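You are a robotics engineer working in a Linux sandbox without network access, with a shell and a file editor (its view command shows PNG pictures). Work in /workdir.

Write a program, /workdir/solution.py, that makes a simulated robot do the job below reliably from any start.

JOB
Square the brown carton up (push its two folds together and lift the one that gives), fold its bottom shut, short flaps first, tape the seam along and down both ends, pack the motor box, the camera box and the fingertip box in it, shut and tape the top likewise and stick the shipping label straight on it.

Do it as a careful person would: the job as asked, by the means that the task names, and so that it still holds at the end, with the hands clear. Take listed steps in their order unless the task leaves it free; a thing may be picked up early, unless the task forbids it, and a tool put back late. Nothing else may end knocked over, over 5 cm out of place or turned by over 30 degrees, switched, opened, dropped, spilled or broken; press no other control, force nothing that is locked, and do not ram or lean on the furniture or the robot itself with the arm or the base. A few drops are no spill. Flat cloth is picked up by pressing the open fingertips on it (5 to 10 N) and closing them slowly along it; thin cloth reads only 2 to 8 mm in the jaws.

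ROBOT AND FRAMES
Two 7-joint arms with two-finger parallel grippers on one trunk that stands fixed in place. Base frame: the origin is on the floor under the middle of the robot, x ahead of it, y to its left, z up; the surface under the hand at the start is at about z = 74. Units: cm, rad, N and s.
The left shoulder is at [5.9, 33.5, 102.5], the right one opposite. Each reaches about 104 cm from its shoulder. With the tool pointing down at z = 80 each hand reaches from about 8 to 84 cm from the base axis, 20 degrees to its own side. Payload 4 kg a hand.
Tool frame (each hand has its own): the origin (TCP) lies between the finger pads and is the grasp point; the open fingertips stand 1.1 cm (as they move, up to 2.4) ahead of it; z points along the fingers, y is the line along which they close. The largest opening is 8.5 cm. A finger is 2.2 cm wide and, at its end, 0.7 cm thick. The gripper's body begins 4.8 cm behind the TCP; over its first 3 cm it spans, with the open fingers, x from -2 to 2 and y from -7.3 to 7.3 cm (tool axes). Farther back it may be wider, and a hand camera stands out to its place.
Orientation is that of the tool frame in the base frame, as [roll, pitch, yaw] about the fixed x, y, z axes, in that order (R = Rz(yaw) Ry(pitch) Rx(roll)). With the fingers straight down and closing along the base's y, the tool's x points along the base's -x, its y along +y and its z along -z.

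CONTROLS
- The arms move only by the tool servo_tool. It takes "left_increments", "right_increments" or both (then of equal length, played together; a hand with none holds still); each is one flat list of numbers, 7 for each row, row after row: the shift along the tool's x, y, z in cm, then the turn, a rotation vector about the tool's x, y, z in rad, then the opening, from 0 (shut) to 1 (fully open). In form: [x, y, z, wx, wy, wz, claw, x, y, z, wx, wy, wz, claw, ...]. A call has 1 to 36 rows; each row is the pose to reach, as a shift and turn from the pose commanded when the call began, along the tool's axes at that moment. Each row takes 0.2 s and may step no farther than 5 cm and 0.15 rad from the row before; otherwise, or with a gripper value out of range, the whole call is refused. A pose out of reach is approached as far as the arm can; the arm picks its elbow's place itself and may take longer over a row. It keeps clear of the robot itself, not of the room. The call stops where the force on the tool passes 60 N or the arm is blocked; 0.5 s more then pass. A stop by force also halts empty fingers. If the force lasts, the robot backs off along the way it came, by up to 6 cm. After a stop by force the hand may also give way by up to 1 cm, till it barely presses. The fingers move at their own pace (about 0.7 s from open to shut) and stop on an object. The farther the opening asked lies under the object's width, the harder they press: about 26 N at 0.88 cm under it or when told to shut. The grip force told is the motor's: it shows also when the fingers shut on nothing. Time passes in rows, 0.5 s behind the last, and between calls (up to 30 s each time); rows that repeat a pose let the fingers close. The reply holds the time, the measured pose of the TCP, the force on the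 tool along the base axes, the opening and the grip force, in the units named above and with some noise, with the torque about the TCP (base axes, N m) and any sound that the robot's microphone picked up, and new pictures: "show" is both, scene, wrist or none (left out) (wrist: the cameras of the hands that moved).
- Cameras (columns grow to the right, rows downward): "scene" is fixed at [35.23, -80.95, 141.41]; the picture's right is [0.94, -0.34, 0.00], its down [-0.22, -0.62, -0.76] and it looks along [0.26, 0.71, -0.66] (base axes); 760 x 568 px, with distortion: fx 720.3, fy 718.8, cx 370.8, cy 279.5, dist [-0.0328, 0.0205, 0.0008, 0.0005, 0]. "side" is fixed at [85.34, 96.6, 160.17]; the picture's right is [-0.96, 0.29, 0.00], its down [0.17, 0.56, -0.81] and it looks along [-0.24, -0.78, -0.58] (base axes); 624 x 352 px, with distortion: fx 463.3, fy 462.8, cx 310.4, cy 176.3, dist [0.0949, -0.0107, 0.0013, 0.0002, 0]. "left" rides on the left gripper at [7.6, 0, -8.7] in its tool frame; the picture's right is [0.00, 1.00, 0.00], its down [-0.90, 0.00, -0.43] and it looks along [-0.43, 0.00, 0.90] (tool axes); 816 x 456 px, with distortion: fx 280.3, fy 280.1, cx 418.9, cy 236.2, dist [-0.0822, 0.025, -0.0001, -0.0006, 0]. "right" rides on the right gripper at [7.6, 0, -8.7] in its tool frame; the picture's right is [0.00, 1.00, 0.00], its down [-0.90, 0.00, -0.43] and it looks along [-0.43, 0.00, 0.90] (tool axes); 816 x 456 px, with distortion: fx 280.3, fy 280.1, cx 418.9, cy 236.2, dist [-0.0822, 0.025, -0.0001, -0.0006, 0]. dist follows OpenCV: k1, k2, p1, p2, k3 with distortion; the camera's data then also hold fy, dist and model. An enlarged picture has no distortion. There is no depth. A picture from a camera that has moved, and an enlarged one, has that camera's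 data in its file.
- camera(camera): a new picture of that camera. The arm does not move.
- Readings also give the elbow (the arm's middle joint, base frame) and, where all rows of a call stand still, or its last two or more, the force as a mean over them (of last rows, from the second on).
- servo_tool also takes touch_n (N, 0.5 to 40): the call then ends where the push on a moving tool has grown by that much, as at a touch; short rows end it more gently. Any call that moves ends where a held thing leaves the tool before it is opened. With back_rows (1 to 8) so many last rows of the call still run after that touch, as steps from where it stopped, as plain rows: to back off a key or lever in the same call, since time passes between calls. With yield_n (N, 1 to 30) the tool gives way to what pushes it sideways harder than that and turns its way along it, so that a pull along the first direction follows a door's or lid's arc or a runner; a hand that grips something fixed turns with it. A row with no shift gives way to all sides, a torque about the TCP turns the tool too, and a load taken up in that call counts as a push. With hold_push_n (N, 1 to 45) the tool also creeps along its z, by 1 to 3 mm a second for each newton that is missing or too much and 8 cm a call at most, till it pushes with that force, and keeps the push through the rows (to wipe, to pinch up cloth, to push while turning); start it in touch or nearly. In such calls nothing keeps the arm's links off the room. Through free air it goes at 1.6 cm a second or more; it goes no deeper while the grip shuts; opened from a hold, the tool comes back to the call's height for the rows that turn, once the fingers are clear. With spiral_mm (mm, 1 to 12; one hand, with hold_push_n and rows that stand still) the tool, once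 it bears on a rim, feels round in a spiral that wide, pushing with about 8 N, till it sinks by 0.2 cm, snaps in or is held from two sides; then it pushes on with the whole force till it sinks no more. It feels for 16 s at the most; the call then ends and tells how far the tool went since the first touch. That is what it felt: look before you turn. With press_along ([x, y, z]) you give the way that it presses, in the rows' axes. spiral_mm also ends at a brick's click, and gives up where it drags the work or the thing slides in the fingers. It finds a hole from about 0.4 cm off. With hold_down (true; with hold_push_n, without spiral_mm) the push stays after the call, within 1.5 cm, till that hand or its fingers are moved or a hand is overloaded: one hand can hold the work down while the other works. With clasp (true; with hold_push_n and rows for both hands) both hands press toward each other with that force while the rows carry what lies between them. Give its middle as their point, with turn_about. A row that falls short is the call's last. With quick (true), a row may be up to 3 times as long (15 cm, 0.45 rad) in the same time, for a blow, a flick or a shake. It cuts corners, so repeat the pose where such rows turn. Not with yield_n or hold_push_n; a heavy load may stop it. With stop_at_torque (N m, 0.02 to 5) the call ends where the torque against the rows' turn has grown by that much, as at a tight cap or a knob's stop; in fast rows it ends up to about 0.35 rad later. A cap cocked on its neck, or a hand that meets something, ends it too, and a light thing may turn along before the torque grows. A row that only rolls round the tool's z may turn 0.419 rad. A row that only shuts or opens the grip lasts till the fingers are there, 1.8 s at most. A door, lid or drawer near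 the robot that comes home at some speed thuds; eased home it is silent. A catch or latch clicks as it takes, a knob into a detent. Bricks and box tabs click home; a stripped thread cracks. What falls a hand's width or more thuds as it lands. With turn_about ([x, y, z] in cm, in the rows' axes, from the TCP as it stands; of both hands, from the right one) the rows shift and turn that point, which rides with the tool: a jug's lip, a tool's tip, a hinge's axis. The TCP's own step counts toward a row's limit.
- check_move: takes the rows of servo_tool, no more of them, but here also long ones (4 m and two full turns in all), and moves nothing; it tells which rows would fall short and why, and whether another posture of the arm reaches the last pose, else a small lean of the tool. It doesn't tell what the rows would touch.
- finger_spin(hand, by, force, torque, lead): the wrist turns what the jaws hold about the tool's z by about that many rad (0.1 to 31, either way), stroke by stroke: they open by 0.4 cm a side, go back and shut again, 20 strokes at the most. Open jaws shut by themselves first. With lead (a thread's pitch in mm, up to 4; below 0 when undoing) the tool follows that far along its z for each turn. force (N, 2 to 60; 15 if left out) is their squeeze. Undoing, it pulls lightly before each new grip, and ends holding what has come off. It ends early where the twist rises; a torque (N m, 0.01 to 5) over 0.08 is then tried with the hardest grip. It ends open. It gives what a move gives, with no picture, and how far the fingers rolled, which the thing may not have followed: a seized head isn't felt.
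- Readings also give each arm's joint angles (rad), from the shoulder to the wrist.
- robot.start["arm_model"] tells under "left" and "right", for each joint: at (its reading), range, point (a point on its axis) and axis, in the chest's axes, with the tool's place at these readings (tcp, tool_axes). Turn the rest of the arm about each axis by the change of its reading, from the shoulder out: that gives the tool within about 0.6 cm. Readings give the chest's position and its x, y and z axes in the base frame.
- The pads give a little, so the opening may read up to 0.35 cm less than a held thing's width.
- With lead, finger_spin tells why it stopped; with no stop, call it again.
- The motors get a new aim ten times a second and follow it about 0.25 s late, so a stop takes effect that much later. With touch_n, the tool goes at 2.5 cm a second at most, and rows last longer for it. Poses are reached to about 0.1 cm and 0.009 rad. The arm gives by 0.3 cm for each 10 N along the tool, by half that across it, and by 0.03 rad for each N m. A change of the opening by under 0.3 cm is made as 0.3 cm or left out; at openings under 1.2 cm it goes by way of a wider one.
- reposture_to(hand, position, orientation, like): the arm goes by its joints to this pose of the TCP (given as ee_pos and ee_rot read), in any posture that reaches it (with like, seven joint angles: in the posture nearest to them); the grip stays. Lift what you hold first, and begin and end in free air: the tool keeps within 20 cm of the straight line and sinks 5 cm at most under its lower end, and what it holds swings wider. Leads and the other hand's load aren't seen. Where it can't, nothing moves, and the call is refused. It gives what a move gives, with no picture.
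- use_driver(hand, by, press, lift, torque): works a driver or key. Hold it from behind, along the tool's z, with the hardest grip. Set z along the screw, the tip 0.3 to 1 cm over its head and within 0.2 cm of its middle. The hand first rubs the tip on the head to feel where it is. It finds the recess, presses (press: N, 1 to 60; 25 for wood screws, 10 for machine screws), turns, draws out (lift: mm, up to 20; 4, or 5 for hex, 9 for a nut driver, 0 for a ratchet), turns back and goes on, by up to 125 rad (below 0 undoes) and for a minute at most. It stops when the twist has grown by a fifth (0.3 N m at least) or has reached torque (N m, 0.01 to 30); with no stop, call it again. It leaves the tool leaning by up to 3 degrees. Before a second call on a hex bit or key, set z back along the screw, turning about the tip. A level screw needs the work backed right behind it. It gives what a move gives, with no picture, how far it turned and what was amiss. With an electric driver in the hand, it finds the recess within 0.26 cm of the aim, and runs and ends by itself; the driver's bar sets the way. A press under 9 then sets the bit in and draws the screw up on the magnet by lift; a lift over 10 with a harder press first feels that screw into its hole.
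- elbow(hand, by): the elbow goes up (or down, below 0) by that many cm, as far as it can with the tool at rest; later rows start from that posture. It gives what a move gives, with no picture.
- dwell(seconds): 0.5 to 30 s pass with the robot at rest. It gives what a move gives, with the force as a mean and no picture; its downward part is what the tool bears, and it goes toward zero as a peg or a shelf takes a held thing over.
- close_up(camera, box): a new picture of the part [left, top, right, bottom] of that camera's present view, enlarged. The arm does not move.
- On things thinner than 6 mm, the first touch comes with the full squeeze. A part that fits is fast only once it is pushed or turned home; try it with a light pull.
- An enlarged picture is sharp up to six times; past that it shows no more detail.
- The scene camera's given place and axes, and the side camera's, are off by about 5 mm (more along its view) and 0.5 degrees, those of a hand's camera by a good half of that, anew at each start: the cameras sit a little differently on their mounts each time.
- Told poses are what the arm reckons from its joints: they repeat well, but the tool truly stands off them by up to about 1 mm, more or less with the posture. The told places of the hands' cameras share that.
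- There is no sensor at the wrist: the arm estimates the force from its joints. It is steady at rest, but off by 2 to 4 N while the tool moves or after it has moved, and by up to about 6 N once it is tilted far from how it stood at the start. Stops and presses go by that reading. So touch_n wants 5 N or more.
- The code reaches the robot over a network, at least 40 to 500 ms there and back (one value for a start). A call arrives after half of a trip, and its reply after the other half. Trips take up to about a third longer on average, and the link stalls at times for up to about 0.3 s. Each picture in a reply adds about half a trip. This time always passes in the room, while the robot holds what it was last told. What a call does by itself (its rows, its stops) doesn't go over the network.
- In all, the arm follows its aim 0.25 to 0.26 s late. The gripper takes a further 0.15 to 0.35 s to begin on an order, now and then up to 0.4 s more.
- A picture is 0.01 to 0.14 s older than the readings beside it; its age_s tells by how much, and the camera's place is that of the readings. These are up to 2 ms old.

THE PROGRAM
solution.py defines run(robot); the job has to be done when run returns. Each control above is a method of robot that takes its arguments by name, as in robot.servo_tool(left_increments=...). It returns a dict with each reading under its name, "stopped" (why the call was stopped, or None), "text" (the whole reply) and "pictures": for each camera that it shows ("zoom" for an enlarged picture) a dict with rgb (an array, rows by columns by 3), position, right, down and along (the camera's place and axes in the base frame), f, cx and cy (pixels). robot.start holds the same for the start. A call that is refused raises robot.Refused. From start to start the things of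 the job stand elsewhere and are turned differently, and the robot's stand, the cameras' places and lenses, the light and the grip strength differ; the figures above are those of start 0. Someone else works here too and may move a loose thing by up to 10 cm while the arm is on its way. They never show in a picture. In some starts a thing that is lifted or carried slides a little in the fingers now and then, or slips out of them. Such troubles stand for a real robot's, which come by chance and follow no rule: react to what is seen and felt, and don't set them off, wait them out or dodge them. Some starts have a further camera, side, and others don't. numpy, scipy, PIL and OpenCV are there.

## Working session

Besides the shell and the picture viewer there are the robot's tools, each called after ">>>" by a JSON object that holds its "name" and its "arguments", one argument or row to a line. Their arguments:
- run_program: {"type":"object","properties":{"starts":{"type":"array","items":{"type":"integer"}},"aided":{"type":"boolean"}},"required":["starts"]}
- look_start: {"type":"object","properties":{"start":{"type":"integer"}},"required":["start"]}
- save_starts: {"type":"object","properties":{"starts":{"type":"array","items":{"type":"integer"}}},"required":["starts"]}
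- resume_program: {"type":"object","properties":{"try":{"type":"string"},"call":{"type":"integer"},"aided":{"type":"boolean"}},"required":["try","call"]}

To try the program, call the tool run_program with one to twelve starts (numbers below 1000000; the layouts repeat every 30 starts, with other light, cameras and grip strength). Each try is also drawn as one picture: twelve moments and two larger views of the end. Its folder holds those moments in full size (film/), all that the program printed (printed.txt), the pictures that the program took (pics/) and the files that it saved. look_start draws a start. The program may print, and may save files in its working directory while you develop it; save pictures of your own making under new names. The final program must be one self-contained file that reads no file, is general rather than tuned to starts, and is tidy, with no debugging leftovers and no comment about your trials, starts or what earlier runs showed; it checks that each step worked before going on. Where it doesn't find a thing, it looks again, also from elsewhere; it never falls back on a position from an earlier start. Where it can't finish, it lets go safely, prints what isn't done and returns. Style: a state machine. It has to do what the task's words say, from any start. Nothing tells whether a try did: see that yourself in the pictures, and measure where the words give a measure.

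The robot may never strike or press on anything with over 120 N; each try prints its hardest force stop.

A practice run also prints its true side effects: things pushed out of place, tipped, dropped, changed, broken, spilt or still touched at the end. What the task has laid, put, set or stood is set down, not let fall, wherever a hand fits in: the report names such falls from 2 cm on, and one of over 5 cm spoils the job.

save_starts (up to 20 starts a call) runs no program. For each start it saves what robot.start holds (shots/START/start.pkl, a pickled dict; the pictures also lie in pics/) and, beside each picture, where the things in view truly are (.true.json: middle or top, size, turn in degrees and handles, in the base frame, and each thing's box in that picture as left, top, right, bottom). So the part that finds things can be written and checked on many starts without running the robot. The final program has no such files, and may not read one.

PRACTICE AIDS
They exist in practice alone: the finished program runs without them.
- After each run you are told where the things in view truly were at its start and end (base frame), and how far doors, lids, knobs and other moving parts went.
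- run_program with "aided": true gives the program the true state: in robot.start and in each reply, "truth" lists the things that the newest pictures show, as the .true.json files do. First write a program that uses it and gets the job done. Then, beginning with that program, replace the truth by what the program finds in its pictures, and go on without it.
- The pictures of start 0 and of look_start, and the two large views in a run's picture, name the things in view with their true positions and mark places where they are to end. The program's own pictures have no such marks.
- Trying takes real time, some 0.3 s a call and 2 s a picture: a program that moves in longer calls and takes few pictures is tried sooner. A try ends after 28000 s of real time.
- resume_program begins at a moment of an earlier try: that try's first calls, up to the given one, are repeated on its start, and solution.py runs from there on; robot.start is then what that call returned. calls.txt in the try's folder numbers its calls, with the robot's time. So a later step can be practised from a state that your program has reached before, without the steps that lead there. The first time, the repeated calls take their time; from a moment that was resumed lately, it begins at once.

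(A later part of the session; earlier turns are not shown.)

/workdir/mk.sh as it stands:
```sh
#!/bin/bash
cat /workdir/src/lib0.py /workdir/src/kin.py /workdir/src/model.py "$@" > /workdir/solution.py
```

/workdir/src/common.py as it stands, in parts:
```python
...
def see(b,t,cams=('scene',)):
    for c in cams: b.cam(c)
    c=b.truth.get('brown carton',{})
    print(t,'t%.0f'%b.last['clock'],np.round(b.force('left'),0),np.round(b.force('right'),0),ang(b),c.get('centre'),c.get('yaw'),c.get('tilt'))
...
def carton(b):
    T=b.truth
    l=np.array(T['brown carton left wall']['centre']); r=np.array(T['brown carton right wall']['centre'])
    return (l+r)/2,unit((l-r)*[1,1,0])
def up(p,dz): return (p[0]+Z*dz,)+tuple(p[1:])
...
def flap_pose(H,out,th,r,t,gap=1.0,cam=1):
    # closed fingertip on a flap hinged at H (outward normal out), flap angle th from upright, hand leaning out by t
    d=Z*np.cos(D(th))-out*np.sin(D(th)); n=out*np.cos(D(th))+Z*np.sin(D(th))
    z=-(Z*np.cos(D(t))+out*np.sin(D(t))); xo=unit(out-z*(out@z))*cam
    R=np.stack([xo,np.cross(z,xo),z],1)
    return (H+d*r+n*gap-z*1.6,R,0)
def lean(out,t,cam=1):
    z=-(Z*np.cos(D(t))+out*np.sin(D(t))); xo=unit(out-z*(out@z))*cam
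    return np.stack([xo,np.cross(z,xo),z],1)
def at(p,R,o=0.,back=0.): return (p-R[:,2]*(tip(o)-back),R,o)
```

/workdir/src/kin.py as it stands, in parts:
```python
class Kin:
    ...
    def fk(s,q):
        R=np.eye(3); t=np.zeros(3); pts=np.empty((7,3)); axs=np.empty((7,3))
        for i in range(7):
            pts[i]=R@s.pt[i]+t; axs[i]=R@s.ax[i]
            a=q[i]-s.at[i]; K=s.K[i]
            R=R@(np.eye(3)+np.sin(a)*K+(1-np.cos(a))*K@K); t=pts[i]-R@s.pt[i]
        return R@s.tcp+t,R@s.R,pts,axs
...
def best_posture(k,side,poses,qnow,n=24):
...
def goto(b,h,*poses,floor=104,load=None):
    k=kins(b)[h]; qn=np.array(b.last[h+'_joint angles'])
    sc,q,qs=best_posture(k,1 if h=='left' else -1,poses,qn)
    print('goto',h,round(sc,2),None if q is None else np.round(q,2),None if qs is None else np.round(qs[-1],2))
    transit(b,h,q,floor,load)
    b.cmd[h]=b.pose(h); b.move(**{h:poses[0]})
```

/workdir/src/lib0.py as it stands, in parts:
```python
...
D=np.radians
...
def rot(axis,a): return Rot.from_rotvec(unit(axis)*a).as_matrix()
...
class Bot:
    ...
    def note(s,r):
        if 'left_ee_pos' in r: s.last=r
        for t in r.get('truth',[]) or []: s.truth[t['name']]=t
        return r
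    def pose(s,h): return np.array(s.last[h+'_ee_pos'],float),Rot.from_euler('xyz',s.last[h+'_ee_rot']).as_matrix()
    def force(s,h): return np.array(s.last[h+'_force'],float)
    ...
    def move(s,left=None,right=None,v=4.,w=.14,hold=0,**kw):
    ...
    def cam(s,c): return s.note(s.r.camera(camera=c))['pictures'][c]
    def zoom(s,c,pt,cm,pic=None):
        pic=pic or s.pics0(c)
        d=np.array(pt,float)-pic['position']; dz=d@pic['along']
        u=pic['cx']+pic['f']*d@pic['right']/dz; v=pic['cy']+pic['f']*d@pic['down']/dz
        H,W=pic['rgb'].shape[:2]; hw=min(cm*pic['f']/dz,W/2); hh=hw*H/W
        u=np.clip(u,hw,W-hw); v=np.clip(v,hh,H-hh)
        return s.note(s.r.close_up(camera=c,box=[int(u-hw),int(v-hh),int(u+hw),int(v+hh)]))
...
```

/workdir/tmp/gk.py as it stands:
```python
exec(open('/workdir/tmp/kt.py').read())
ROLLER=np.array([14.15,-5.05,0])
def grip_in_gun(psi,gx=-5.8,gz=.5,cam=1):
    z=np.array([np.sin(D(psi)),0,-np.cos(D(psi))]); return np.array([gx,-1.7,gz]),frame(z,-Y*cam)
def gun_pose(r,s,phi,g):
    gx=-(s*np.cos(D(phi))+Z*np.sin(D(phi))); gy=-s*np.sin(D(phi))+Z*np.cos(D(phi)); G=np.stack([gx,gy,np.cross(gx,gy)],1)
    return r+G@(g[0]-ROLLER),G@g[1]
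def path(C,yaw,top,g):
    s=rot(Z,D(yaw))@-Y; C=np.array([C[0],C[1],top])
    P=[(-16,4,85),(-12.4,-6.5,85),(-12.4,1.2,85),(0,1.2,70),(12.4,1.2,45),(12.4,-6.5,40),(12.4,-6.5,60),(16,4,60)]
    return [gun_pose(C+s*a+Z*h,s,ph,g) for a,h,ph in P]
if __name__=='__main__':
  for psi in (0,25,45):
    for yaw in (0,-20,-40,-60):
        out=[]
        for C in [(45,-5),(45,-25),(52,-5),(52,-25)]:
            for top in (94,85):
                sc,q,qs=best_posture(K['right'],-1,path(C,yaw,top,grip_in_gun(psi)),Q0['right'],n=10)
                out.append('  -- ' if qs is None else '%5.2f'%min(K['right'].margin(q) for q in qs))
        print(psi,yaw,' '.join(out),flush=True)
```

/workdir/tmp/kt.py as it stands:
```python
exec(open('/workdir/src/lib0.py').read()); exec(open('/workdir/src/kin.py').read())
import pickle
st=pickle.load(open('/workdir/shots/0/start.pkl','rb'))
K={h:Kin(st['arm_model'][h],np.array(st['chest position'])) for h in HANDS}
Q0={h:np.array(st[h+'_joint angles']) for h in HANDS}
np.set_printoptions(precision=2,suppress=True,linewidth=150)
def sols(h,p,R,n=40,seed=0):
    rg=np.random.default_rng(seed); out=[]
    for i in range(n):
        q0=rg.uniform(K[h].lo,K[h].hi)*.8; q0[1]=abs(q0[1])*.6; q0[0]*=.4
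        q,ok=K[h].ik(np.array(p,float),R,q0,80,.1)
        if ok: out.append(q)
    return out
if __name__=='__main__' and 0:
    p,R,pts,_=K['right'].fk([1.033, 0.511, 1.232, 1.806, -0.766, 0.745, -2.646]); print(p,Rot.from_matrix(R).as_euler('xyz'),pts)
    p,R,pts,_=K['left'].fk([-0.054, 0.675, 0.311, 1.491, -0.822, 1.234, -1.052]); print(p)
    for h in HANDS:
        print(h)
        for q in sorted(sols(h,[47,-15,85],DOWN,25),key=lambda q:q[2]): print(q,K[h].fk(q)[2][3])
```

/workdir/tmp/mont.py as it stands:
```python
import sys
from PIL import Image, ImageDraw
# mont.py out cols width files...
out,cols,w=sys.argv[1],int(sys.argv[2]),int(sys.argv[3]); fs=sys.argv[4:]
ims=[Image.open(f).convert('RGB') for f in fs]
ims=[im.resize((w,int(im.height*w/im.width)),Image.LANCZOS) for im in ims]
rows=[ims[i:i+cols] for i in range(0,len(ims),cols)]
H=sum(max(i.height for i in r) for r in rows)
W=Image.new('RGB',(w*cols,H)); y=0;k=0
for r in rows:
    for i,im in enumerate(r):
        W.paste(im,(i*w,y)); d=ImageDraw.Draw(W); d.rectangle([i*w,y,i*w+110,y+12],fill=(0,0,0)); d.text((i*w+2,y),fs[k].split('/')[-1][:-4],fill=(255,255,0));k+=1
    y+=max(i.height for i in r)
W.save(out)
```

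```bash
cd /workdir && cat > src/e8.py <<'EOF'
def run(robot):
    b=Bot(robot); see(b,'s',('side',)); b.cam('scene')
    C,u=carton(b); v=np.cross(u,Z)
    T=np.array([C[0],C[1],C[2]+5.3])
    S=lambda s,th:flap_pose(T+u*s*11,u*s,th,6.5,np.interp(th,[0,90,140],[45,20,0]),gap=1.3)
    b.move(left=[S(1,60),S(1,100),S(1,130)],right=[S(-1,60),S(-1,100),S(-1,130)],v=2)
    for t in (140,145,150,155,160,165):
        r=b.move(left=S(1,t),right=S(-1,t),v=.5,hold=2); see(b,t,('side',))
        if r['stopped'] or abs(b.force('left')[1])>15: break
    b.move(left=[S(1,130),S(1,100),S(1,60),up(S(1,60),14)],right=[S(-1,130),S(-1,100),S(-1,60),up(S(-1,60),14)],v=2); see(b,'rel',('side',))
    T=np.array([C[0],C[1],C[2]+5.1])
    RL=rot(v,-D(12))@lean(-v,30); RR=rot(v,D(12))@lean(v,0)
    def Lf(s,th):
        out=-v*s; d=Z*np.cos(D(th))-out*np.sin(D(th)); n=out*np.cos(D(th))+Z*np.sin(D(th))
        return at(T+out*9.2+d*np.interp(th,[0,90],[7.2,5.5])+n*1.4,RL if s>0 else RR,0,1.0)
    for h,s in (('right',-1),('left',1)):
        goto(b,h,up(Lf(s,-20),10),Lf(s,-20),Lf(s,90),floor=104)
    b.move(left=Lf(1,-20),right=Lf(-1,-20))
    for ts in ([0,10],[20],[30],range(40,91,10),range(95,101,5)):
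        r=b.move(left=[Lf(1,t) for t in ts],right=[Lf(-1,t) for t in ts],v=1.5,hold=2); see(b,ts[-1],('side',))
        if r['stopped']: return
    b.move(left=[Lf(1,70),Lf(1,30),up(Lf(1,30),6)],right=[Lf(-1,70),Lf(-1,30),up(Lf(-1,30),6)],v=2); see(b,'rel',('scene','side'))
EOF
./mk.sh src/common.py src/e8.py
```

```text
(no output)
```

>>> {"name": "resume_program", "arguments": {
  "try": "019_start17",
  "call": 146,
  "aided": true
}}

```text
start 17: the program ran to its end; ended at 363 s after 36 calls; force stops 0; side effects: none; picture: runs/022_start17/film.png
truly, at the start (base frame, cm): brown carton middle [47.5, -15.9, 74.2], turned -90.0 degrees; motor box middle [34.8, 15.4, 76.0], turned -173.0 degrees; brown carton inside top [43.0, -15.9, 83.4], turned -90.0 degrees; camera box middle [37.1, 24.5, 75.7], turned 124.0 degrees; fingertip box middle [47.4, 11.3, 75.5], turned -44.0 degrees; shipping label middle [59.0, 8.0, 81.5], turned -90.0 degrees; label feeder middle [61.6, 8.0, 77.7], turned -90.0 degrees; masking tape middle [58.5, 27.0, 75.2], turned -90.0 degrees; brown carton back wall middle [47.5, -34.1, 75.2], turned to 178.0 degrees (shut 90.0, open 0.0); brown carton right wall middle [47.5, -36.0, 74.5], turned to 2.0 degrees (shut 90.0, open 0.0); brown carton back bottom flap middle [37.8, -34.1, 75.2], turned to 0.0 degrees (shut 90.0, open 0.0); brown carton back top flap middle [57.2, -34.1, 75.2], turned to 0.0 degrees (shut 90.0, open 0.0); brown carton left wall middle [47.5, -14.0, 74.9], turned to 2.0 degrees (shut 90.0, open 0.0); brown carton right bottom flap middle [38.2, -36.0, 74.5], turned to -0.0 degrees (shut 90.0, open 0.0); brown carton right top flap middle [56.8, -36.0, 74.5], turned to -0.0 degrees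 (shut 90.0, open 0.0); brown carton left bottom flap middle [38.2, -14.0, 74.9], turned to 0.0 degrees (shut 90.0, open 0.0)
truly, at the end (base frame, cm): brown carton middle [34.8, -16.8, 88.2], turned -90.0 degrees; motor box middle [34.8, 15.4, 76.0], turned -173.0 degrees; brown carton inside top [44.1, -16.8, 92.7], turned -90.0 degrees; camera box middle [37.1, 24.5, 75.7], turned 124.0 degrees; fingertip box middle [47.4, 11.3, 75.5], turned -44.0 degrees; shipping label middle [59.0, 8.0, 81.5], turned -90.0 degrees; brown carton front bottom flap middle [38.4, -16.8, 96.3], turned to 50.1 degrees (shut 90.0, open 0.0); brown carton back bottom flap middle [49.9, -17.2, 96.3], turned to 49.4 degrees (shut 90.0, open 0.0); brown carton left bottom flap middle [44.0, -10.4, 92.4], turned to 96.8 degrees (shut 90.0, open 0.0); brown carton right bottom flap middle [44.3, -23.6, 92.4], turned to 96.3 degrees (shut 90.0, open 0.0); brown carton back wall middle [53.4, -17.2, 88.2], turned to 91.6 degrees (shut 90.0, open 0.0); brown carton left wall middle [44.1, -5.8, 88.2], turned to 88.4 degrees (shut 90.0, open 0.0); brown carton right wall middle [44.2, -28.2, 88.2], turned to 88.4 degrees (shut 90.0, open 0.0); brown carton front top flap middle [34.8, -16.8, 78.6], turned to -0.1 degrees (shut 90.0, open 0.0); brown carton back top flap middle [53.3, -17.2, 78.6], turned to 1.8 degrees (shut 90.0, open 0.0); brown carton left top flap middle [44.1, -5.8, 79.0], turned to 0.0 degrees (shut 90.0, open 0.0)
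truly, parts that move: brown carton back wall turns from 90 (shut) to 0 (open) degrees: 178 at the start, 90.6 to 178 on the way, 91.6 at the end; brown carton right wall turns from 90 (shut) to 0 (open) degrees: 2 at the start, 2 to 89.4 on the way, 88.4 at the end; brown carton back bottom flap turns from 90 (shut) to 0 (open) degrees: 0 at the start, 0 to 90.5 on the way, 49.4 at the end; brown carton back top flap turns from 90 (shut) to 0 (open) degrees: 0 at the start, 0 to 2.6 on the way, 1.8 at the end; brown carton left wall turns from 90 (shut) to 0 (open) degrees: 2 at the start, 2 to 89.4 on the way, 88.4 at the end; brown carton right bottom flap turns from 90 (shut) to 0 (open) degrees: -0 at the start, -0 to 162.1 on the way, 96.3 at the end; brown carton right top flap turns from 90 (shut) to 0 (open) degrees: -0 at the start, -0 to -0 on the way, -0 at the end; brown carton left bottom flap turns from 90 (shut) to 0 (open) degrees: 0 at the start, 0 to 163.1 on the way, 96.8 at the end
s t307 [-0. -1.  0.] [1. 1. 0.] Bbf:0 Btf:0 fbf:0 lbf:71 ltf:0 lw:89 rbf:72 rtf:-0 rw:89 [35.3, -16.9, 88.2] -90.0 90
140 t313 [ 0. -3.  3.] [1. 1. 3.] Bbf:0 Btf:0 fbf:0 ftf:1 lbf:136 ltf:0 lw:89 rbf:136 rtf:-0 rw:89 [35.3, -16.9, 88.2] -90.0 90
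145 t315 [ 0. -2.  4.] [-1.  2.  4.] Bbf:0 Btf:0 fbf:0 ftf:1 lbf:142 ltf:0 lw:89 rbf:142 rtf:-0 rw:89 [35.3, -16.9, 88.2] -90.0 90
150 t317 [-1. -3.  3.] [0. 1. 3.] Bbf:0 Btf:0 fbf:0 ftf:1 lbf:147 ltf:0 lw:89 rbf:147 rtf:-0 rw:89 [35.3, -16.9, 88.2] -90.0 90
155 t319 [-1. -3.  3.] [-0.  2.  4.] Bbf:0 Btf:0 fbf:0 ftf:1 lbf:153 ltf:0 lw:89 rbf:152 rtf:-0 rw:89 [35.3, -16.9, 88.2] -90.0 90
160 t322 [-1. -4.  2.] [0. 1. 2.] Bbf:0 Btf:0 fbf:0 ftf:1 lbf:158 ltf:0 lw:89 rbf:157 rtf:-0 rw:89 [35.3, -16.9, 88.2] -90.0 90
165 t324 [-0. -4.  2.] [1. 1. 2.] Bbf:0 Btf:0 fbf:0 ftf:1 lbf:163 ltf:0 lw:89 rbf:162 rtf:-0 rw:89 [35.3, -16.9, 88.2] -90.0 90
rel t328 [-0. -1. -0.] [-0.  1. -0.] Bbf:0 Btf:0 fbf:0 ftf:1 lbf:97 ltf:0 lw:89 rbf:96 rtf:-0 rw:89 [35.3, -16.8, 88.2] -91.0 90
goto right 2.49 [-0.1   0.58 -0.59  0.96  0.12  1.59 -0.4 ] [-0.21  0.46 -0.62  1.68  0.07  1.01 -0.39]
goto left 2.31 [ 0.68  0.59 -1.2   1.37  1.11  1.5   1.22] [ 0.61  0.73 -0.95  1.58  1.25  1.11  1.13]
10 t351 [-6.  0.  1.] [ 6. -0.  1.] Bbf:10 Btf:0 fbf:11 ftf:1 lbf:97 ltf:0 lw:89 rbf:96 rtf:-0 rw:89 [35.3, -16.9, 88.4] -90.0 90
20 t352 [-7.  0.  1.] [7. 0. 2.] Bbf:16 Btf:0 fbf:23 ftf:1 lbf:97 ltf:0 lw:89 rbf:96 rtf:-0 rw:89 [34.8, -17.0, 88.5] -90.0 91
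30 t354 [-6.  1.  2.] [6. 0. 5.] Bbf:25 Btf:1 fbf:34 ftf:1 lbf:97 ltf:0 lw:89 rbf:96 rtf:-0 rw:89 [34.7, -16.9, 88.2] -90.0 90
90 t357 [-2.  1.  7.] [ 2. -0.  5.] Bbf:86 Btf:2 fbf:88 ftf:-0 lbf:97 ltf:0 lw:89 rbf:96 rtf:-0 rw:89 [34.8, -17.0, 88.2] -90.0 90
100 t359 [-4.  4. 17.] [ 3. -1. 13.] Bbf:90 Btf:3 fbf:90 ftf:-1 lbf:97 ltf:0 lw:89 rbf:96 rtf:-0 rw:89 [35.0, -17.0, 88.2] -90.0 90
rel t362 [0. 1. 1.] [0. 0. 1.] Bbf:49 Btf:2 fbf:50 ftf:-0 lbf:97 ltf:0 lw:88 rbf:96 rtf:-0 rw:88 [34.8, -16.8, 88.2] -90.0 90
```

```bash
cd /workdir
cat > src/e9.py <<'EOF'
def run(robot):
    b=Bot(robot); see(b,'s',('side',)); b.cam('scene')
    C,u=carton(b); v=np.cross(u,Z)
    T=np.array([C[0],C[1],C[2]+5.3])
    S=lambda s,th:flap_pose(T+u*s*11,u*s,th,6.5,np.interp(th,[0,90,140],[45,20,0]),gap=1.3)
    M=lambda *t,**k:b.move(left=[S(1,x) for x in t],right=[S(-1,x) for x in t],v=2,**k)
    M(60)
    for wait in (2,10,30,60):
        M(100,125); see(b,'in',('side',))
        for i in range(max(1,wait//30)): b.note(b.r.dwell(seconds=min(wait,30)))
        M(100,55); see(b,'wait %d'%wait,('side',))
    for i in range(2):
        for k in range(4): M(100,125,100,55)
        see(b,'cyc',('side',))
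    b.note(b.r.dwell(seconds=20)); see(b,'after',('side',))
EOF
./mk.sh src/common.py src/e9.py
```

```text
(no output)
```

>>> {"name": "resume_program", "arguments": {
  "try": "019_start17",
  "call": 146,
  "aided": true
}}

```text
start 17: the program ran to its end; ended at 480 s after 36 calls; force stops 0; side effects: none; picture: runs/023_start17/film.png
truly, at the start (base frame, cm): brown carton middle [47.5, -15.9, 74.2], turned -90.0 degrees; motor box middle [34.8, 15.4, 76.0], turned -173.0 degrees; brown carton inside top [43.0, -15.9, 83.4], turned -90.0 degrees; camera box middle [37.1, 24.5, 75.7], turned 124.0 degrees; fingertip box middle [47.4, 11.3, 75.5], turned -44.0 degrees; shipping label middle [59.0, 8.0, 81.5], turned -90.0 degrees; label feeder middle [61.6, 8.0, 77.7], turned -90.0 degrees; masking tape middle [58.5, 27.0, 75.2], turned -90.0 degrees; brown carton back wall middle [47.5, -34.1, 75.2], turned to 178.0 degrees (shut 90.0, open 0.0); brown carton right wall middle [47.5, -36.0, 74.5], turned to 2.0 degrees (shut 90.0, open 0.0); brown carton back bottom flap middle [37.8, -34.1, 75.2], turned to 0.0 degrees (shut 90.0, open 0.0); brown carton back top flap middle [57.2, -34.1, 75.2], turned to 0.0 degrees (shut 90.0, open 0.0); brown carton left wall middle [47.5, -14.0, 74.9], turned to 2.0 degrees (shut 90.0, open 0.0); brown carton right bottom flap middle [38.2, -36.0, 74.5], turned to -0.0 degrees (shut 90.0, open 0.0); brown carton right top flap middle [56.8, -36.0, 74.5], turned to -0.0 degrees (shut 90.0, open 0.0); brown carton left bottom flap middle [38.2, -14.0, 74.9], turned to 0.0 degrees (shut 90.0, open 0.0)
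truly, at the end (base frame, cm): brown carton middle [35.3, -16.7, 88.2], turned -90.0 degrees; motor box middle [34.8, 15.4, 76.0], turned -173.0 degrees; brown carton inside top [44.5, -16.8, 92.7], turned -90.0 degrees; camera box middle [37.1, 24.5, 75.7], turned 124.0 degrees; fingertip box middle [47.4, 11.3, 75.5], turned -44.0 degrees; shipping label middle [59.0, 8.0, 81.5], turned -90.0 degrees; brown carton left bottom flap middle [44.5, -10.2, 94.4], turned to 71.4 degrees (shut 90.0, open 0.0); brown carton right bottom flap middle [44.6, -23.8, 94.4], turned to 71.9 degrees (shut 90.0, open 0.0); brown carton back bottom flap middle [53.8, -17.2, 97.9], turned to 0.0 degrees (shut 90.0, open 0.0); brown carton front bottom flap middle [35.3, -16.7, 97.9], turned to 0.0 degrees (shut 90.0, open 0.0); brown carton left wall middle [44.6, -5.8, 88.2], turned to 88.6 degrees (shut 90.0, open 0.0); brown carton right wall middle [44.5, -28.2, 88.2], turned to 88.6 degrees (shut 90.0, open 0.0); brown carton back wall middle [53.8, -17.2, 88.2], turned to 91.4 degrees (shut 90.0, open 0.0); brown carton left top flap middle [44.6, -5.8, 79.0], turned to 0.0 degrees (shut 90.0, open 0.0); brown carton right top flap middle [44.5, -28.2, 79.0], turned to -0.0 degrees (shut 90.0, open 0.0); brown carton back top flap middle [53.8, -17.2, 78.6], turned to 0.3 degrees (shut 90.0, open 0.0)
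truly, parts that move: brown carton back wall turns from 90 (shut) to 0 (open) degrees: 178 at the start, 90.6 to 178 on the way, 91.4 at the end; brown carton right wall turns from 90 (shut) to 0 (open) degrees: 2 at the start, 2 to 89.4 on the way, 88.6 at the end; brown carton back bottom flap turns from 90 (shut) to 0 (open) degrees: 0 at the start, 0 to 0 on the way, 0 at the end; brown carton back top flap turns from 90 (shut) to 0 (open) degrees: 0 at the start, 0 to 0.3 on the way, 0.3 at the end; brown carton left wall turns from 90 (shut) to 0 (open) degrees: 2 at the start, 2 to 89.4 on the way, 88.6 at the end; brown carton right bottom flap turns from 90 (shut) to 0 (open) degrees: -0 at the start, -0 to 120.4 on the way, 71.9 at the end; brown carton right top flap turns from 90 (shut) to 0 (open) degrees: -0 at the start, -0 to -0 on the way, -0 at the end; brown carton left bottom flap turns from 90 (shut) to 0 (open) degrees: 0 at the start, 0 to 120.8 on the way, 71.4 at the end
s t307 [-0. -1.  0.] [1. 1. 0.] Bbf:0 Btf:0 fbf:0 lbf:71 ltf:0 lw:89 rbf:72 rtf:-0 rw:89 [35.3, -16.9, 88.2] -90.0 90
in t312 [-0. -1.  5.] [1. 2. 4.] Bbf:0 Btf:0 fbf:0 ftf:1 lbf:120 ltf:0 lw:89 rbf:120 rtf:-0 rw:89 [35.4, -16.9, 88.2] -90.0 90
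wait 2 t317 [ 1. -2.  0.] [-0.  1.  1.] Bbf:0 Btf:0 fbf:0 ftf:1 lbf:71 ltf:0 lw:89 rbf:72 rtf:-0 rw:89 [35.3, -16.9, 88.2] -90.0 90
in t319 [-1. -2.  4.] [-0. -1.  2.] Bbf:0 Btf:0 fbf:0 ftf:1 lbf:120 ltf:0 lw:89 rbf:120 rtf:-0 rw:89 [35.3, -16.9, 88.2] -90.0 90
wait 10 t332 [ 0. -1. -0.] [1. 2. 0.] Bbf:0 Btf:0 fbf:0 ftf:1 lbf:71 ltf:0 lw:89 rbf:72 rtf:-0 rw:89 [35.3, -16.9, 88.2] -90.0 90
in t335 [ 1. -3.  4.] [0. 0. 2.] Bbf:0 Btf:0 fbf:0 ftf:1 lbf:120 ltf:0 lw:89 rbf:120 rtf:-0 rw:89 [35.3, -16.9, 88.2] -90.0 90
wait 30 t368 [-0. -2. -1.] [1. 1. 1.] Bbf:0 Btf:0 fbf:0 ftf:1 lbf:71 ltf:0 lw:89 rbf:72 rtf:-0 rw:89 [35.3, -16.8, 88.2] -90.0 90
in t370 [-0. -2.  4.] [1. 1. 4.] Bbf:0 Btf:0 fbf:0 ftf:1 lbf:121 ltf:0 lw:89 rbf:120 rtf:-0 rw:89 [35.3, -16.8, 88.2] -90.0 90
wait 60 t434 [-1. -1. -0.] [1. 2. 0.] Bbf:0 Btf:0 fbf:0 ftf:1 lbf:71 ltf:0 lw:89 rbf:72 rtf:-0 rw:89 [35.3, -16.8, 88.2] -90.0 90
cyc t446 [-1. -1. -0.] [0. 1. 1.] Bbf:0 Btf:0 fbf:0 ftf:1 lbf:71 ltf:0 lw:89 rbf:72 rtf:-0 rw:89 [35.3, -16.8, 88.2] -90.0 90
cyc t458 [ 0. -1. -0.] [0. 2. 0.] Bbf:0 Btf:0 fbf:0 ftf:1 lbf:71 ltf:0 lw:89 rbf:72 rtf:-0 rw:89 [35.3, -16.7, 88.2] -90.0 90
after t479 [ 0. -1.  0.] [0. 2. 0.] Bbf:0 Btf:0 fbf:0 ftf:1 lbf:71 ltf:0 lw:89 rbf:72 rtf:-0 rw:89 [35.3, -16.7, 88.2] -90.0 90
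```

```bash
cd /workdir
cat > tmp/gk3.py <<'EOF'
__name__='x'
exec(open('/workdir/tmp/gk.py').read())
def path(C,yaw,top,g,f0,f1,f2):
    s=rot(Z,D(yaw))@-Y; C=np.array([C[0],C[1],top])
    P=[(-15,4,f0),(-12.4,-6.5,f0),(-12.4,1.2,f0),(0,1.2,(f0+f1)/2),(12.4,1.2,f1),(12.4,-6.5,f1),(12.4,-6.5,f2)]
    return [gun_pose(C+s*a+Z*h,s,ph,g) for a,h,ph in P]
for f0 in (55,70,85):
  for yaw in (180,-165,-150):
    out=[]
    for C in [(44,-17),(44,-28),(48,-17),(48,-28),(52,-22)]:
        for top in (94,85):
            sc,q,qs=best_posture(K['right'],-1,path(C,yaw,top,grip_in_gun(45),f0,42,58),Q0['right'],n=8)
            if qs is None: out.append('   --   ')
            else:
                M=np.array([np.minimum(q-K['right'].lo,K['right'].hi-q) for q in qs]); i,j=np.unravel_index(M.argmin(),M.shape)
                out.append('%.2fq%d@%d'%(M.min(),j+1,9*i/len(qs)))
        out.append('|')
    print(f0,'%4d'%yaw,' '.join(out),flush=True)
sc,q,qs=best_posture(K['right'],-1,path((44,-17),180,94,grip_in_gun(45),70,42,58),Q0['right'],n=16)
for q in qs: 
    p,R,pts,_=K['right'].fk(q); print(q,'tcp',p,'wr',pts[5],'el',pts[3])
EOF
python tmp/gk3.py; tail -3 runs/022_start17/calls.txt
```

```text
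55  180 0.40q4@1 0.26q6@6 | 0.15q4@1    --    | 0.18q6@6 0.29q6@6 | 0.22q4@1 0.06q4@1 | 0.24q6@6 0.30q4@1 |
55 -165 0.21q4@1 0.04q4@1 | 0.09q4@1    --    | 0.27q4@1 0.16q4@1 | 0.12q4@1    --    | 0.27q4@1 0.16q4@1 |
55 -150 0.11q4@1    --    | 0.02q4@1    --    | 0.17q4@1 0.00q4@1 | 0.09q4@1    --    | 0.20q4@1 0.09q4@1 |
70  180 0.27q4@1 0.06q4@1 | 0.17q4@1    --    | 0.33q4@1 0.18q4@1 | 0.23q4@1 0.02q4@1 | 0.35q4@1 0.17q4@1 |
70 -165 0.22q4@1 0.00q4@1 | 0.18q4@1    --    | 0.29q4@1 0.09q4@1 | 0.25q4@1 0.04q4@1 | 0.34q4@1 0.17q4@1 |
70 -150 0.23q4@1 0.06q4@1 | 0.19q4@8    --    | 0.31q4@1 0.01q7@1 | 0.21q4@8 0.08q4@8 | 0.37q4@8 0.23q4@1 |
85  180 0.21q4@1    --    | 0.23q4@1    --    | 0.27q4@1 0.06q4@1 | 0.29q4@1 0.07q4@1 | 0.35q4@1 0.14q4@1 |
85 -165 0.27q4@1 0.04q4@1 | 0.34q4@1 0.13q4@1 | 0.34q4@1 0.14q4@1 | 0.41q4@1 0.20q7@0 | 0.45q4@1 0.31q4@1 |
85 -150 0.15q7@0 0.20q7@0 | 0.23q4@8 0.05q4@5 | 0.33q5@0 0.28q4@3 | 0.25q4@8 0.08q4@8 | 0.33q5@0 0.27q4@5 |
[-1.21  0.45 -2.33  1.97  1.17  1.49  2.02] tcp [ 43.5  -28.32 117.89] wr [ 21.63 -20.85 138.47] el [ 10.79 -50.28 140.58]
[-1.16  0.39 -2.22  2.1   1.19  1.34  1.88] tcp [ 43.5  -27.02 112.64] wr [ 21.63 -19.55 133.22] el [ 10.69 -47.8  141.63]
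[-1.07  0.27 -2.02  2.22  1.23  1.14  1.73] tcp [ 43.5  -25.72 107.39] wr [ 21.63 -18.24 127.97] el [  9.82 -43.09 143.18]
[-1.1   0.34 -2.14  2.12  1.19  1.3   1.82] tcp [ 43.5  -25.72 111.24] wr [ 21.63 -18.25 131.82] el [ 10.86 -45.87 142.28]
[-1.12  0.38 -2.23  2.02  1.16  1.41  1.92] tcp [ 43.5  -25.72 115.09] wr [ 21.63 -18.25 135.67] el [ 11.19 -47.27 141.76]
[-0.95  0.11 -1.96  1.93  1.02  1.26  1.98] tcp [ 43.5  -20.02 114.6 ] wr [ 21.63 -10.9  134.5 ] el [  7.05 -36.94 144.39]
[-1.05 -0.29 -1.8   1.82  0.67  1.04  2.27] tcp [ 43.5  -14.32 114.11] wr [ 21.62  -3.61 133.2 ] el [ -1.48 -22.74 142.63]
[-1.22 -0.46 -1.95  1.67  0.55  1.1   2.35] tcp [ 43.5   -8.62 113.61] wr [ 21.62   3.6  131.77] el [ -2.03 -15.45 139.91]
[-1.32 -0.61 -2.06  1.5   0.48  1.2   2.41] tcp [ 43.5   -3.09 112.75] wr [ 21.62  10.58 129.86] el [ -1.52  -9.59 136.67]
[-1.4  -0.75 -2.13  1.29  0.42  1.32  2.47] tcp [ 43.5    2.45 111.9 ] wr [ 21.62  17.46 127.83] el [ -0.31  -4.51 132.84]
[-1.49 -0.9  -2.18  1.04  0.38  1.48  2.55] tcp [ 43.5    7.98 111.04] wr [ 21.62  24.24 125.7 ] el [  1.72   0.03 128.25]
[-1.47 -0.94 -2.18  1.11  0.36  1.41  2.49] tcp [ 43.5    7.98 107.19] wr [ 21.62  24.24 121.85] el [  1.11   0.95 126.91]
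[-1.46 -0.98 -2.18  1.16  0.33  1.35  2.44] tcp [ 43.5    7.98 103.34] wr [ 21.62  24.24 118.  ] el [  0.66   1.98 125.31]
[-1.36 -0.74 -2.1   1.45  0.33  1.11  2.32] tcp [ 43.5    3.13 106.19] wr [ 21.62  14.72 124.77] el [ -1.39  -5.03 133.08]
180 362.1 s servo_tool
181 362.4 s camera
182 362.9 s camera
```

```bash
cd /workdir && cat >> src/common.py <<'EOF'
def gunerr(b,g):
    # pose of gun truth vs expected from hand
    t=b.truth.get('red tape gun'); p,R=b.pose('right'); G=R@g[1].T
    o=p-G@g[0]
    return 'gun d',np.round(G.T@(np.array(t['centre'])-o),1),'h',np.round(G.T@(np.array(t['handles'][0])-o),1)
def others(b):
    for k,v in b.truth.items():
        if 'tape' in k and 'masking' not in k and 'gun' not in k: print('   ',v)
EOF
cat > src/e10.py <<'EOF'
def run(robot):
    b=Bot(robot); see(b,'s',('scene','side'))
    C,u=carton(b); v=np.cross(u,Z)
    T=np.array([C[0],C[1],C[2]+5.25])
    g=grip_in_gun(45); G=rot(Z,D(10)); O=np.array([50.9,-59.6,76.9])
    p=O+G@g[0]; R=G@g[1]
    b.move(left=up(b.cmd['left'],6),right=up(b.cmd['right'],6))
    goto(b,'right',(p+Z*22,R,.7),(p,R),floor=92)
    H=lambda dz:at(T+u*7+Z*dz,lean(u,35,-1),1.)
    goto(b,'left',H(12),H(0),floor=100)
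    b.move(left=H(2),right=(p+Z*5,R,.7)); b.move(left=H(.2),right=(p,R,.7),v=1.5,hold=1); see(b,'h',('side',))
    b.move(left=H(-.3),right=(p,R,0),hold=4);  see(b,'h',('side',))
    b.move(right=(p+Z*25,),v=3)
    W=lambda a,h,ph:gun_pose(T+u*a+Z*h,u,ph,g)
    load=np.array([[*(g[1].T@(np.array(q)-g[0])),r] for *q,r in [(14,-5,0,3),(3.1,.75,0,6),(-13,-1.7,0,3)]])
    goto(b,'right',W(-17,4,70),W(-14,-6.5,70),W(0,1.2,55),W(12.4,-6.5,42),floor=92,load=load)
    b.move(right=W(-14,-6.5,70)); see(b,'pre',('side','right','left')); print(*gunerr(b,g))
    b.zoom('side',T-u*12,18)
EOF
./mk.sh src/common.py src/e10.py
```

```text
(no output)
```

>>> {"name": "resume_program", "arguments": {
  "try": "022_start17",
  "call": 182,
  "aided": true
}}

```text
start 17: the program ran to its end; ended at 409 s after 22 calls; force stops 0; side effects: pk carton back bottom is still touched; pk carton front bottom is still touched; pk gun is still touched; picture: runs/024_start17/film.png
truly, at the start (base frame, cm): brown carton middle [47.5, -15.9, 74.2], turned -90.0 degrees; motor box middle [34.8, 15.4, 76.0], turned -173.0 degrees; brown carton inside top [43.0, -15.9, 83.4], turned -90.0 degrees; camera box middle [37.1, 24.5, 75.7], turned 124.0 degrees; fingertip box middle [47.4, 11.3, 75.5], turned -44.0 degrees; shipping label middle [59.0, 8.0, 81.5], turned -90.0 degrees; label feeder middle [61.6, 8.0, 77.7], turned -90.0 degrees; masking tape middle [58.5, 27.0, 75.2], turned -90.0 degrees; brown carton back wall middle [47.5, -34.1, 75.2], turned to 178.0 degrees (shut 90.0, open 0.0); brown carton right wall middle [47.5, -36.0, 74.5], turned to 2.0 degrees (shut 90.0, open 0.0); brown carton back bottom flap middle [37.8, -34.1, 75.2], turned to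 0.0 degrees (shut 90.0, open 0.0); brown carton back top flap middle [57.2, -34.1, 75.2], turned to 0.0 degrees (shut 90.0, open 0.0); brown carton left wall middle [47.5, -14.0, 74.9], turned to 2.0 degrees (shut 90.0, open 0.0); brown carton right bottom flap middle [38.2, -36.0, 74.5], turned to -0.0 degrees (shut 90.0, open 0.0); brown carton right top flap middle [56.8, -36.0, 74.5], turned to -0.0 degrees (shut 90.0, open 0.0); brown carton left bottom flap middle [38.2, -14.0, 74.9], turned to 0.0 degrees (shut 90.0, open 0.0)
truly, at the end (base frame, cm): brown carton middle [34.8, -16.8, 88.2], turned -90.0 degrees; motor box middle [34.8, 15.4, 76.0], turned -173.0 degrees; brown carton inside top [44.1, -16.8, 92.7], turned -90.0 degrees; camera box middle [37.1, 24.5, 75.7], turned 124.0 degrees; fingertip box middle [47.4, 11.3, 75.5], turned -44.0 degrees; shipping label middle [59.0, 8.0, 81.5], turned -90.0 degrees; brown carton left bottom flap middle [43.9, -10.4, 92.4], turned to 96.7 degrees (shut 90.0, open 0.0); brown carton left wall middle [44.0, -5.8, 88.2], turned to 88.4 degrees (shut 90.0, open 0.0); red tape gun middle [44.2, -31.0, 101.8], turned -82.0 degrees; brown carton front bottom flap middle [39.4, -16.8, 93.3], turned to 90.4 degrees (shut 90.0, open 0.0); brown carton back bottom flap middle [48.8, -17.2, 93.3], turned to 90.4 degrees (shut 90.0, open 0.0); brown carton back wall middle [53.4, -17.2, 88.2], turned to 91.6 degrees (shut 90.0, open 0.0); brown carton right bottom flap middle [44.3, -23.6, 92.4], turned to 96.2 degrees (shut 90.0, open 0.0); brown carton left top flap middle [44.0, -5.8, 78.9], turned to 0.0 degrees (shut 90.0, open 0.0); brown carton right wall middle [44.2, -28.2, 88.2], turned to 88.4 degrees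 (shut 90.0, open 0.0); brown carton front top flap middle [34.8, -16.8, 78.6], turned to 0.3 degrees (shut 90.0, open 0.0)
truly, parts that move: brown carton back wall turns from 90 (shut) to 0 (open) degrees: 178 at the start, 90.6 to 178 on the way, 91.6 at the end; brown carton right wall turns from 90 (shut) to 0 (open) degrees: 2 at the start, 2 to 89.4 on the way, 88.4 at the end; brown carton back bottom flap turns from 90 (shut) to 0 (open) degrees: 0 at the start, 0 to 90.5 on the way, 90.4 at the end; brown carton back top flap turns from 90 (shut) to 0 (open) degrees: 0 at the start, 0 to 2.6 on the way, 1.6 at the end; brown carton left wall turns from 90 (shut) to 0 (open) degrees: 2 at the start, 2 to 89.4 on the way, 88.4 at the end; brown carton right bottom flap turns from 90 (shut) to 0 (open) degrees: -0 at the start, -0 to 162.1 on the way, 96.2 at the end; brown carton right top flap turns from 90 (shut) to 0 (open) degrees: -0 at the start, -0 to -0 on the way, -0 at the end; brown carton left bottom flap turns from 90 (shut) to 0 (open) degrees: 0 at the start, 0 to 163.1 on the way, 96.7 at the end
s t363 [-0.  1.  1.] [0. 0. 1.] Bbf:49 Btf:2 fbf:50 ftf:-0 lbf:97 ltf:0 lw:88 rbf:96 rtf:-0 rw:88 [34.8, -16.8, 88.2] -90.0 90
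goto right 2.32 [-1.22  0.35 -0.19  1.95  2.15 -0.83 -1.21] [-1.28  0.88 -0.28  2.09  1.48 -0.54 -0.23]
goto left 2.7 [-0.13  0.7  -1.28  1.49  0.38  0.9   0.51] [-0.08  0.81 -1.12  1.7   0.49  0.59  0.5 ]
h t385 [ 0. -2. 11.] [1. 0. 2.] Bbf:88 Btf:2 fbf:89 ftf:1 lbf:97 ltf:0 lw:88 rbf:96 rtf:-0 rw:88 [34.7, -16.8, 88.2] -90.0 90
h t387 [-1. -0. 15.] [-0.  0.  3.] Bbf:90 Btf:2 fbf:90 ftf:1 lbf:97 ltf:0 lw:88 rbf:96 rtf:-0 rw:88 [34.7, -16.8, 88.2] -90.0 90
goto right 0.58 [-0.77  0.75 -2.35  2.01 -1.8  -1.96 -1.28] [ 1.11  0.87 -0.42  1.18 -1.94 -1.83 -1.23]
pre t407 [-1. -0. 15.] [-0.  0. -2.] Bbf:90 Btf:2 fbf:90 ftf:0 lbf:97 ltf:0 lw:88 rbf:96 rtf:-0 rw:88 [34.8, -16.8, 88.2] -90.0 90
gun d [ 0.2 -0.  -0.1] h [-9.1 -1.7  0.4]
```

```bash
cd /workdir && P=runs/024_start17/pics; ls $P/*.png | xargs -n1 basename | tr '\n' ' '; python tmp/mont.py tmp/m.png 2 800 $(ls $P/*.png | tail -4); tail -2 runs/024_start17/calls.txt
```

```text
223_side.png 224_scene.png 225_side.png 235_side.png 237_side.png 244_side.png 245_right.png 246_left.png 247_zoom.png 203 408.5 s camera
204 408.9 s close_up
```

View /workdir/tmp/m.png

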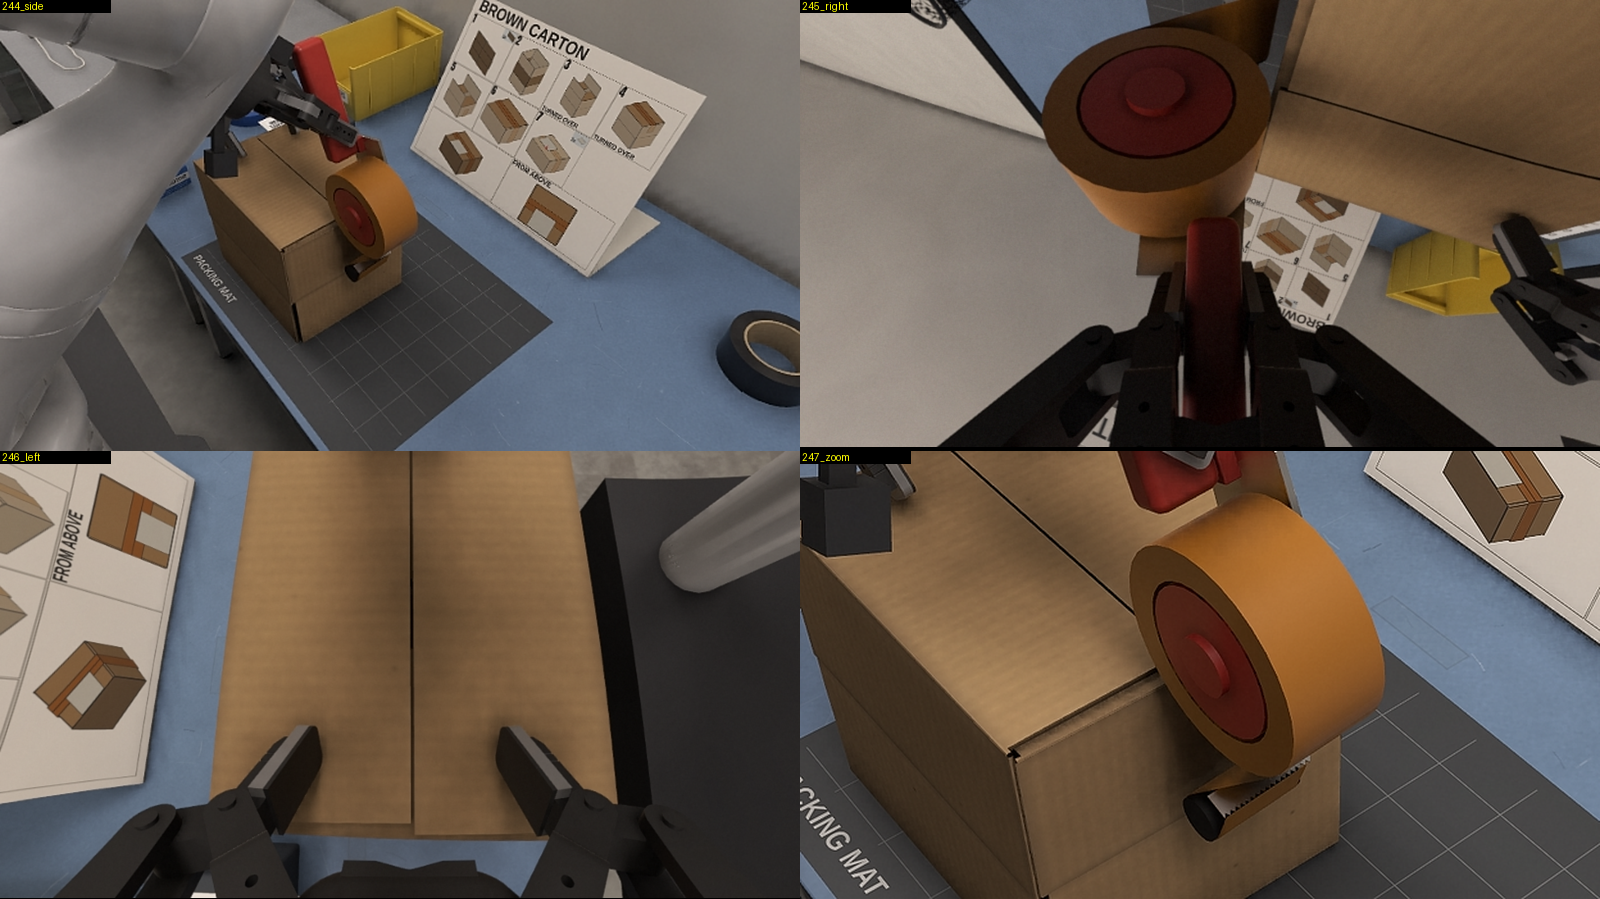

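```bash
cd /workdir && cat > src/e11.py <<'EOF'
def run(robot):
    b=Bot(robot); see(b,'s',('scene','side'))
    C,u=carton(b); v=np.cross(u,Z)
    T=np.array([C[0],C[1],C[2]+5.25])
    g=grip_in_gun(45)
    W=lambda a,h,ph:gun_pose(T+u*a+Z*h,u,ph,g)
    def rep(t,z=None):
        r=b.last; see(b,t,('side',)); print('    ',*gunerr(b,g),np.round(r['right_wrist_torque'],2),[k for k in r if 'sound' in k],r['text'][-150:] if 'sound' in r['text'].lower() else '')
        others(b)
        if z is not None: b.zoom('side',T+u*z,14)
    for a in (-13,-12.5,-12.1,-11.7):
        b.move(right=W(a,-6.5,70),v=.4,hold=1); rep(a)
    for h in (-4.5,-2.5,-.5):
        b.move(right=W(-11.9,h,70),v=.6,hold=1); rep(('up',h),-12)
    b.move(right=[W(-11.8,.3,70),W(-11.2,.8,68),W(-10,.8,66)],v=.4,hold=1); rep('edge',-12)
    for a,ph in ((-7,62),(-3,58)):
        b.move(right=W(a,.8,ph),v=.8,hold=1); rep(a,-10)
    b.cam('right'); print(b.truth.keys())
EOF
./mk.sh src/common.py src/e11.py
```

```text
(no output)
```

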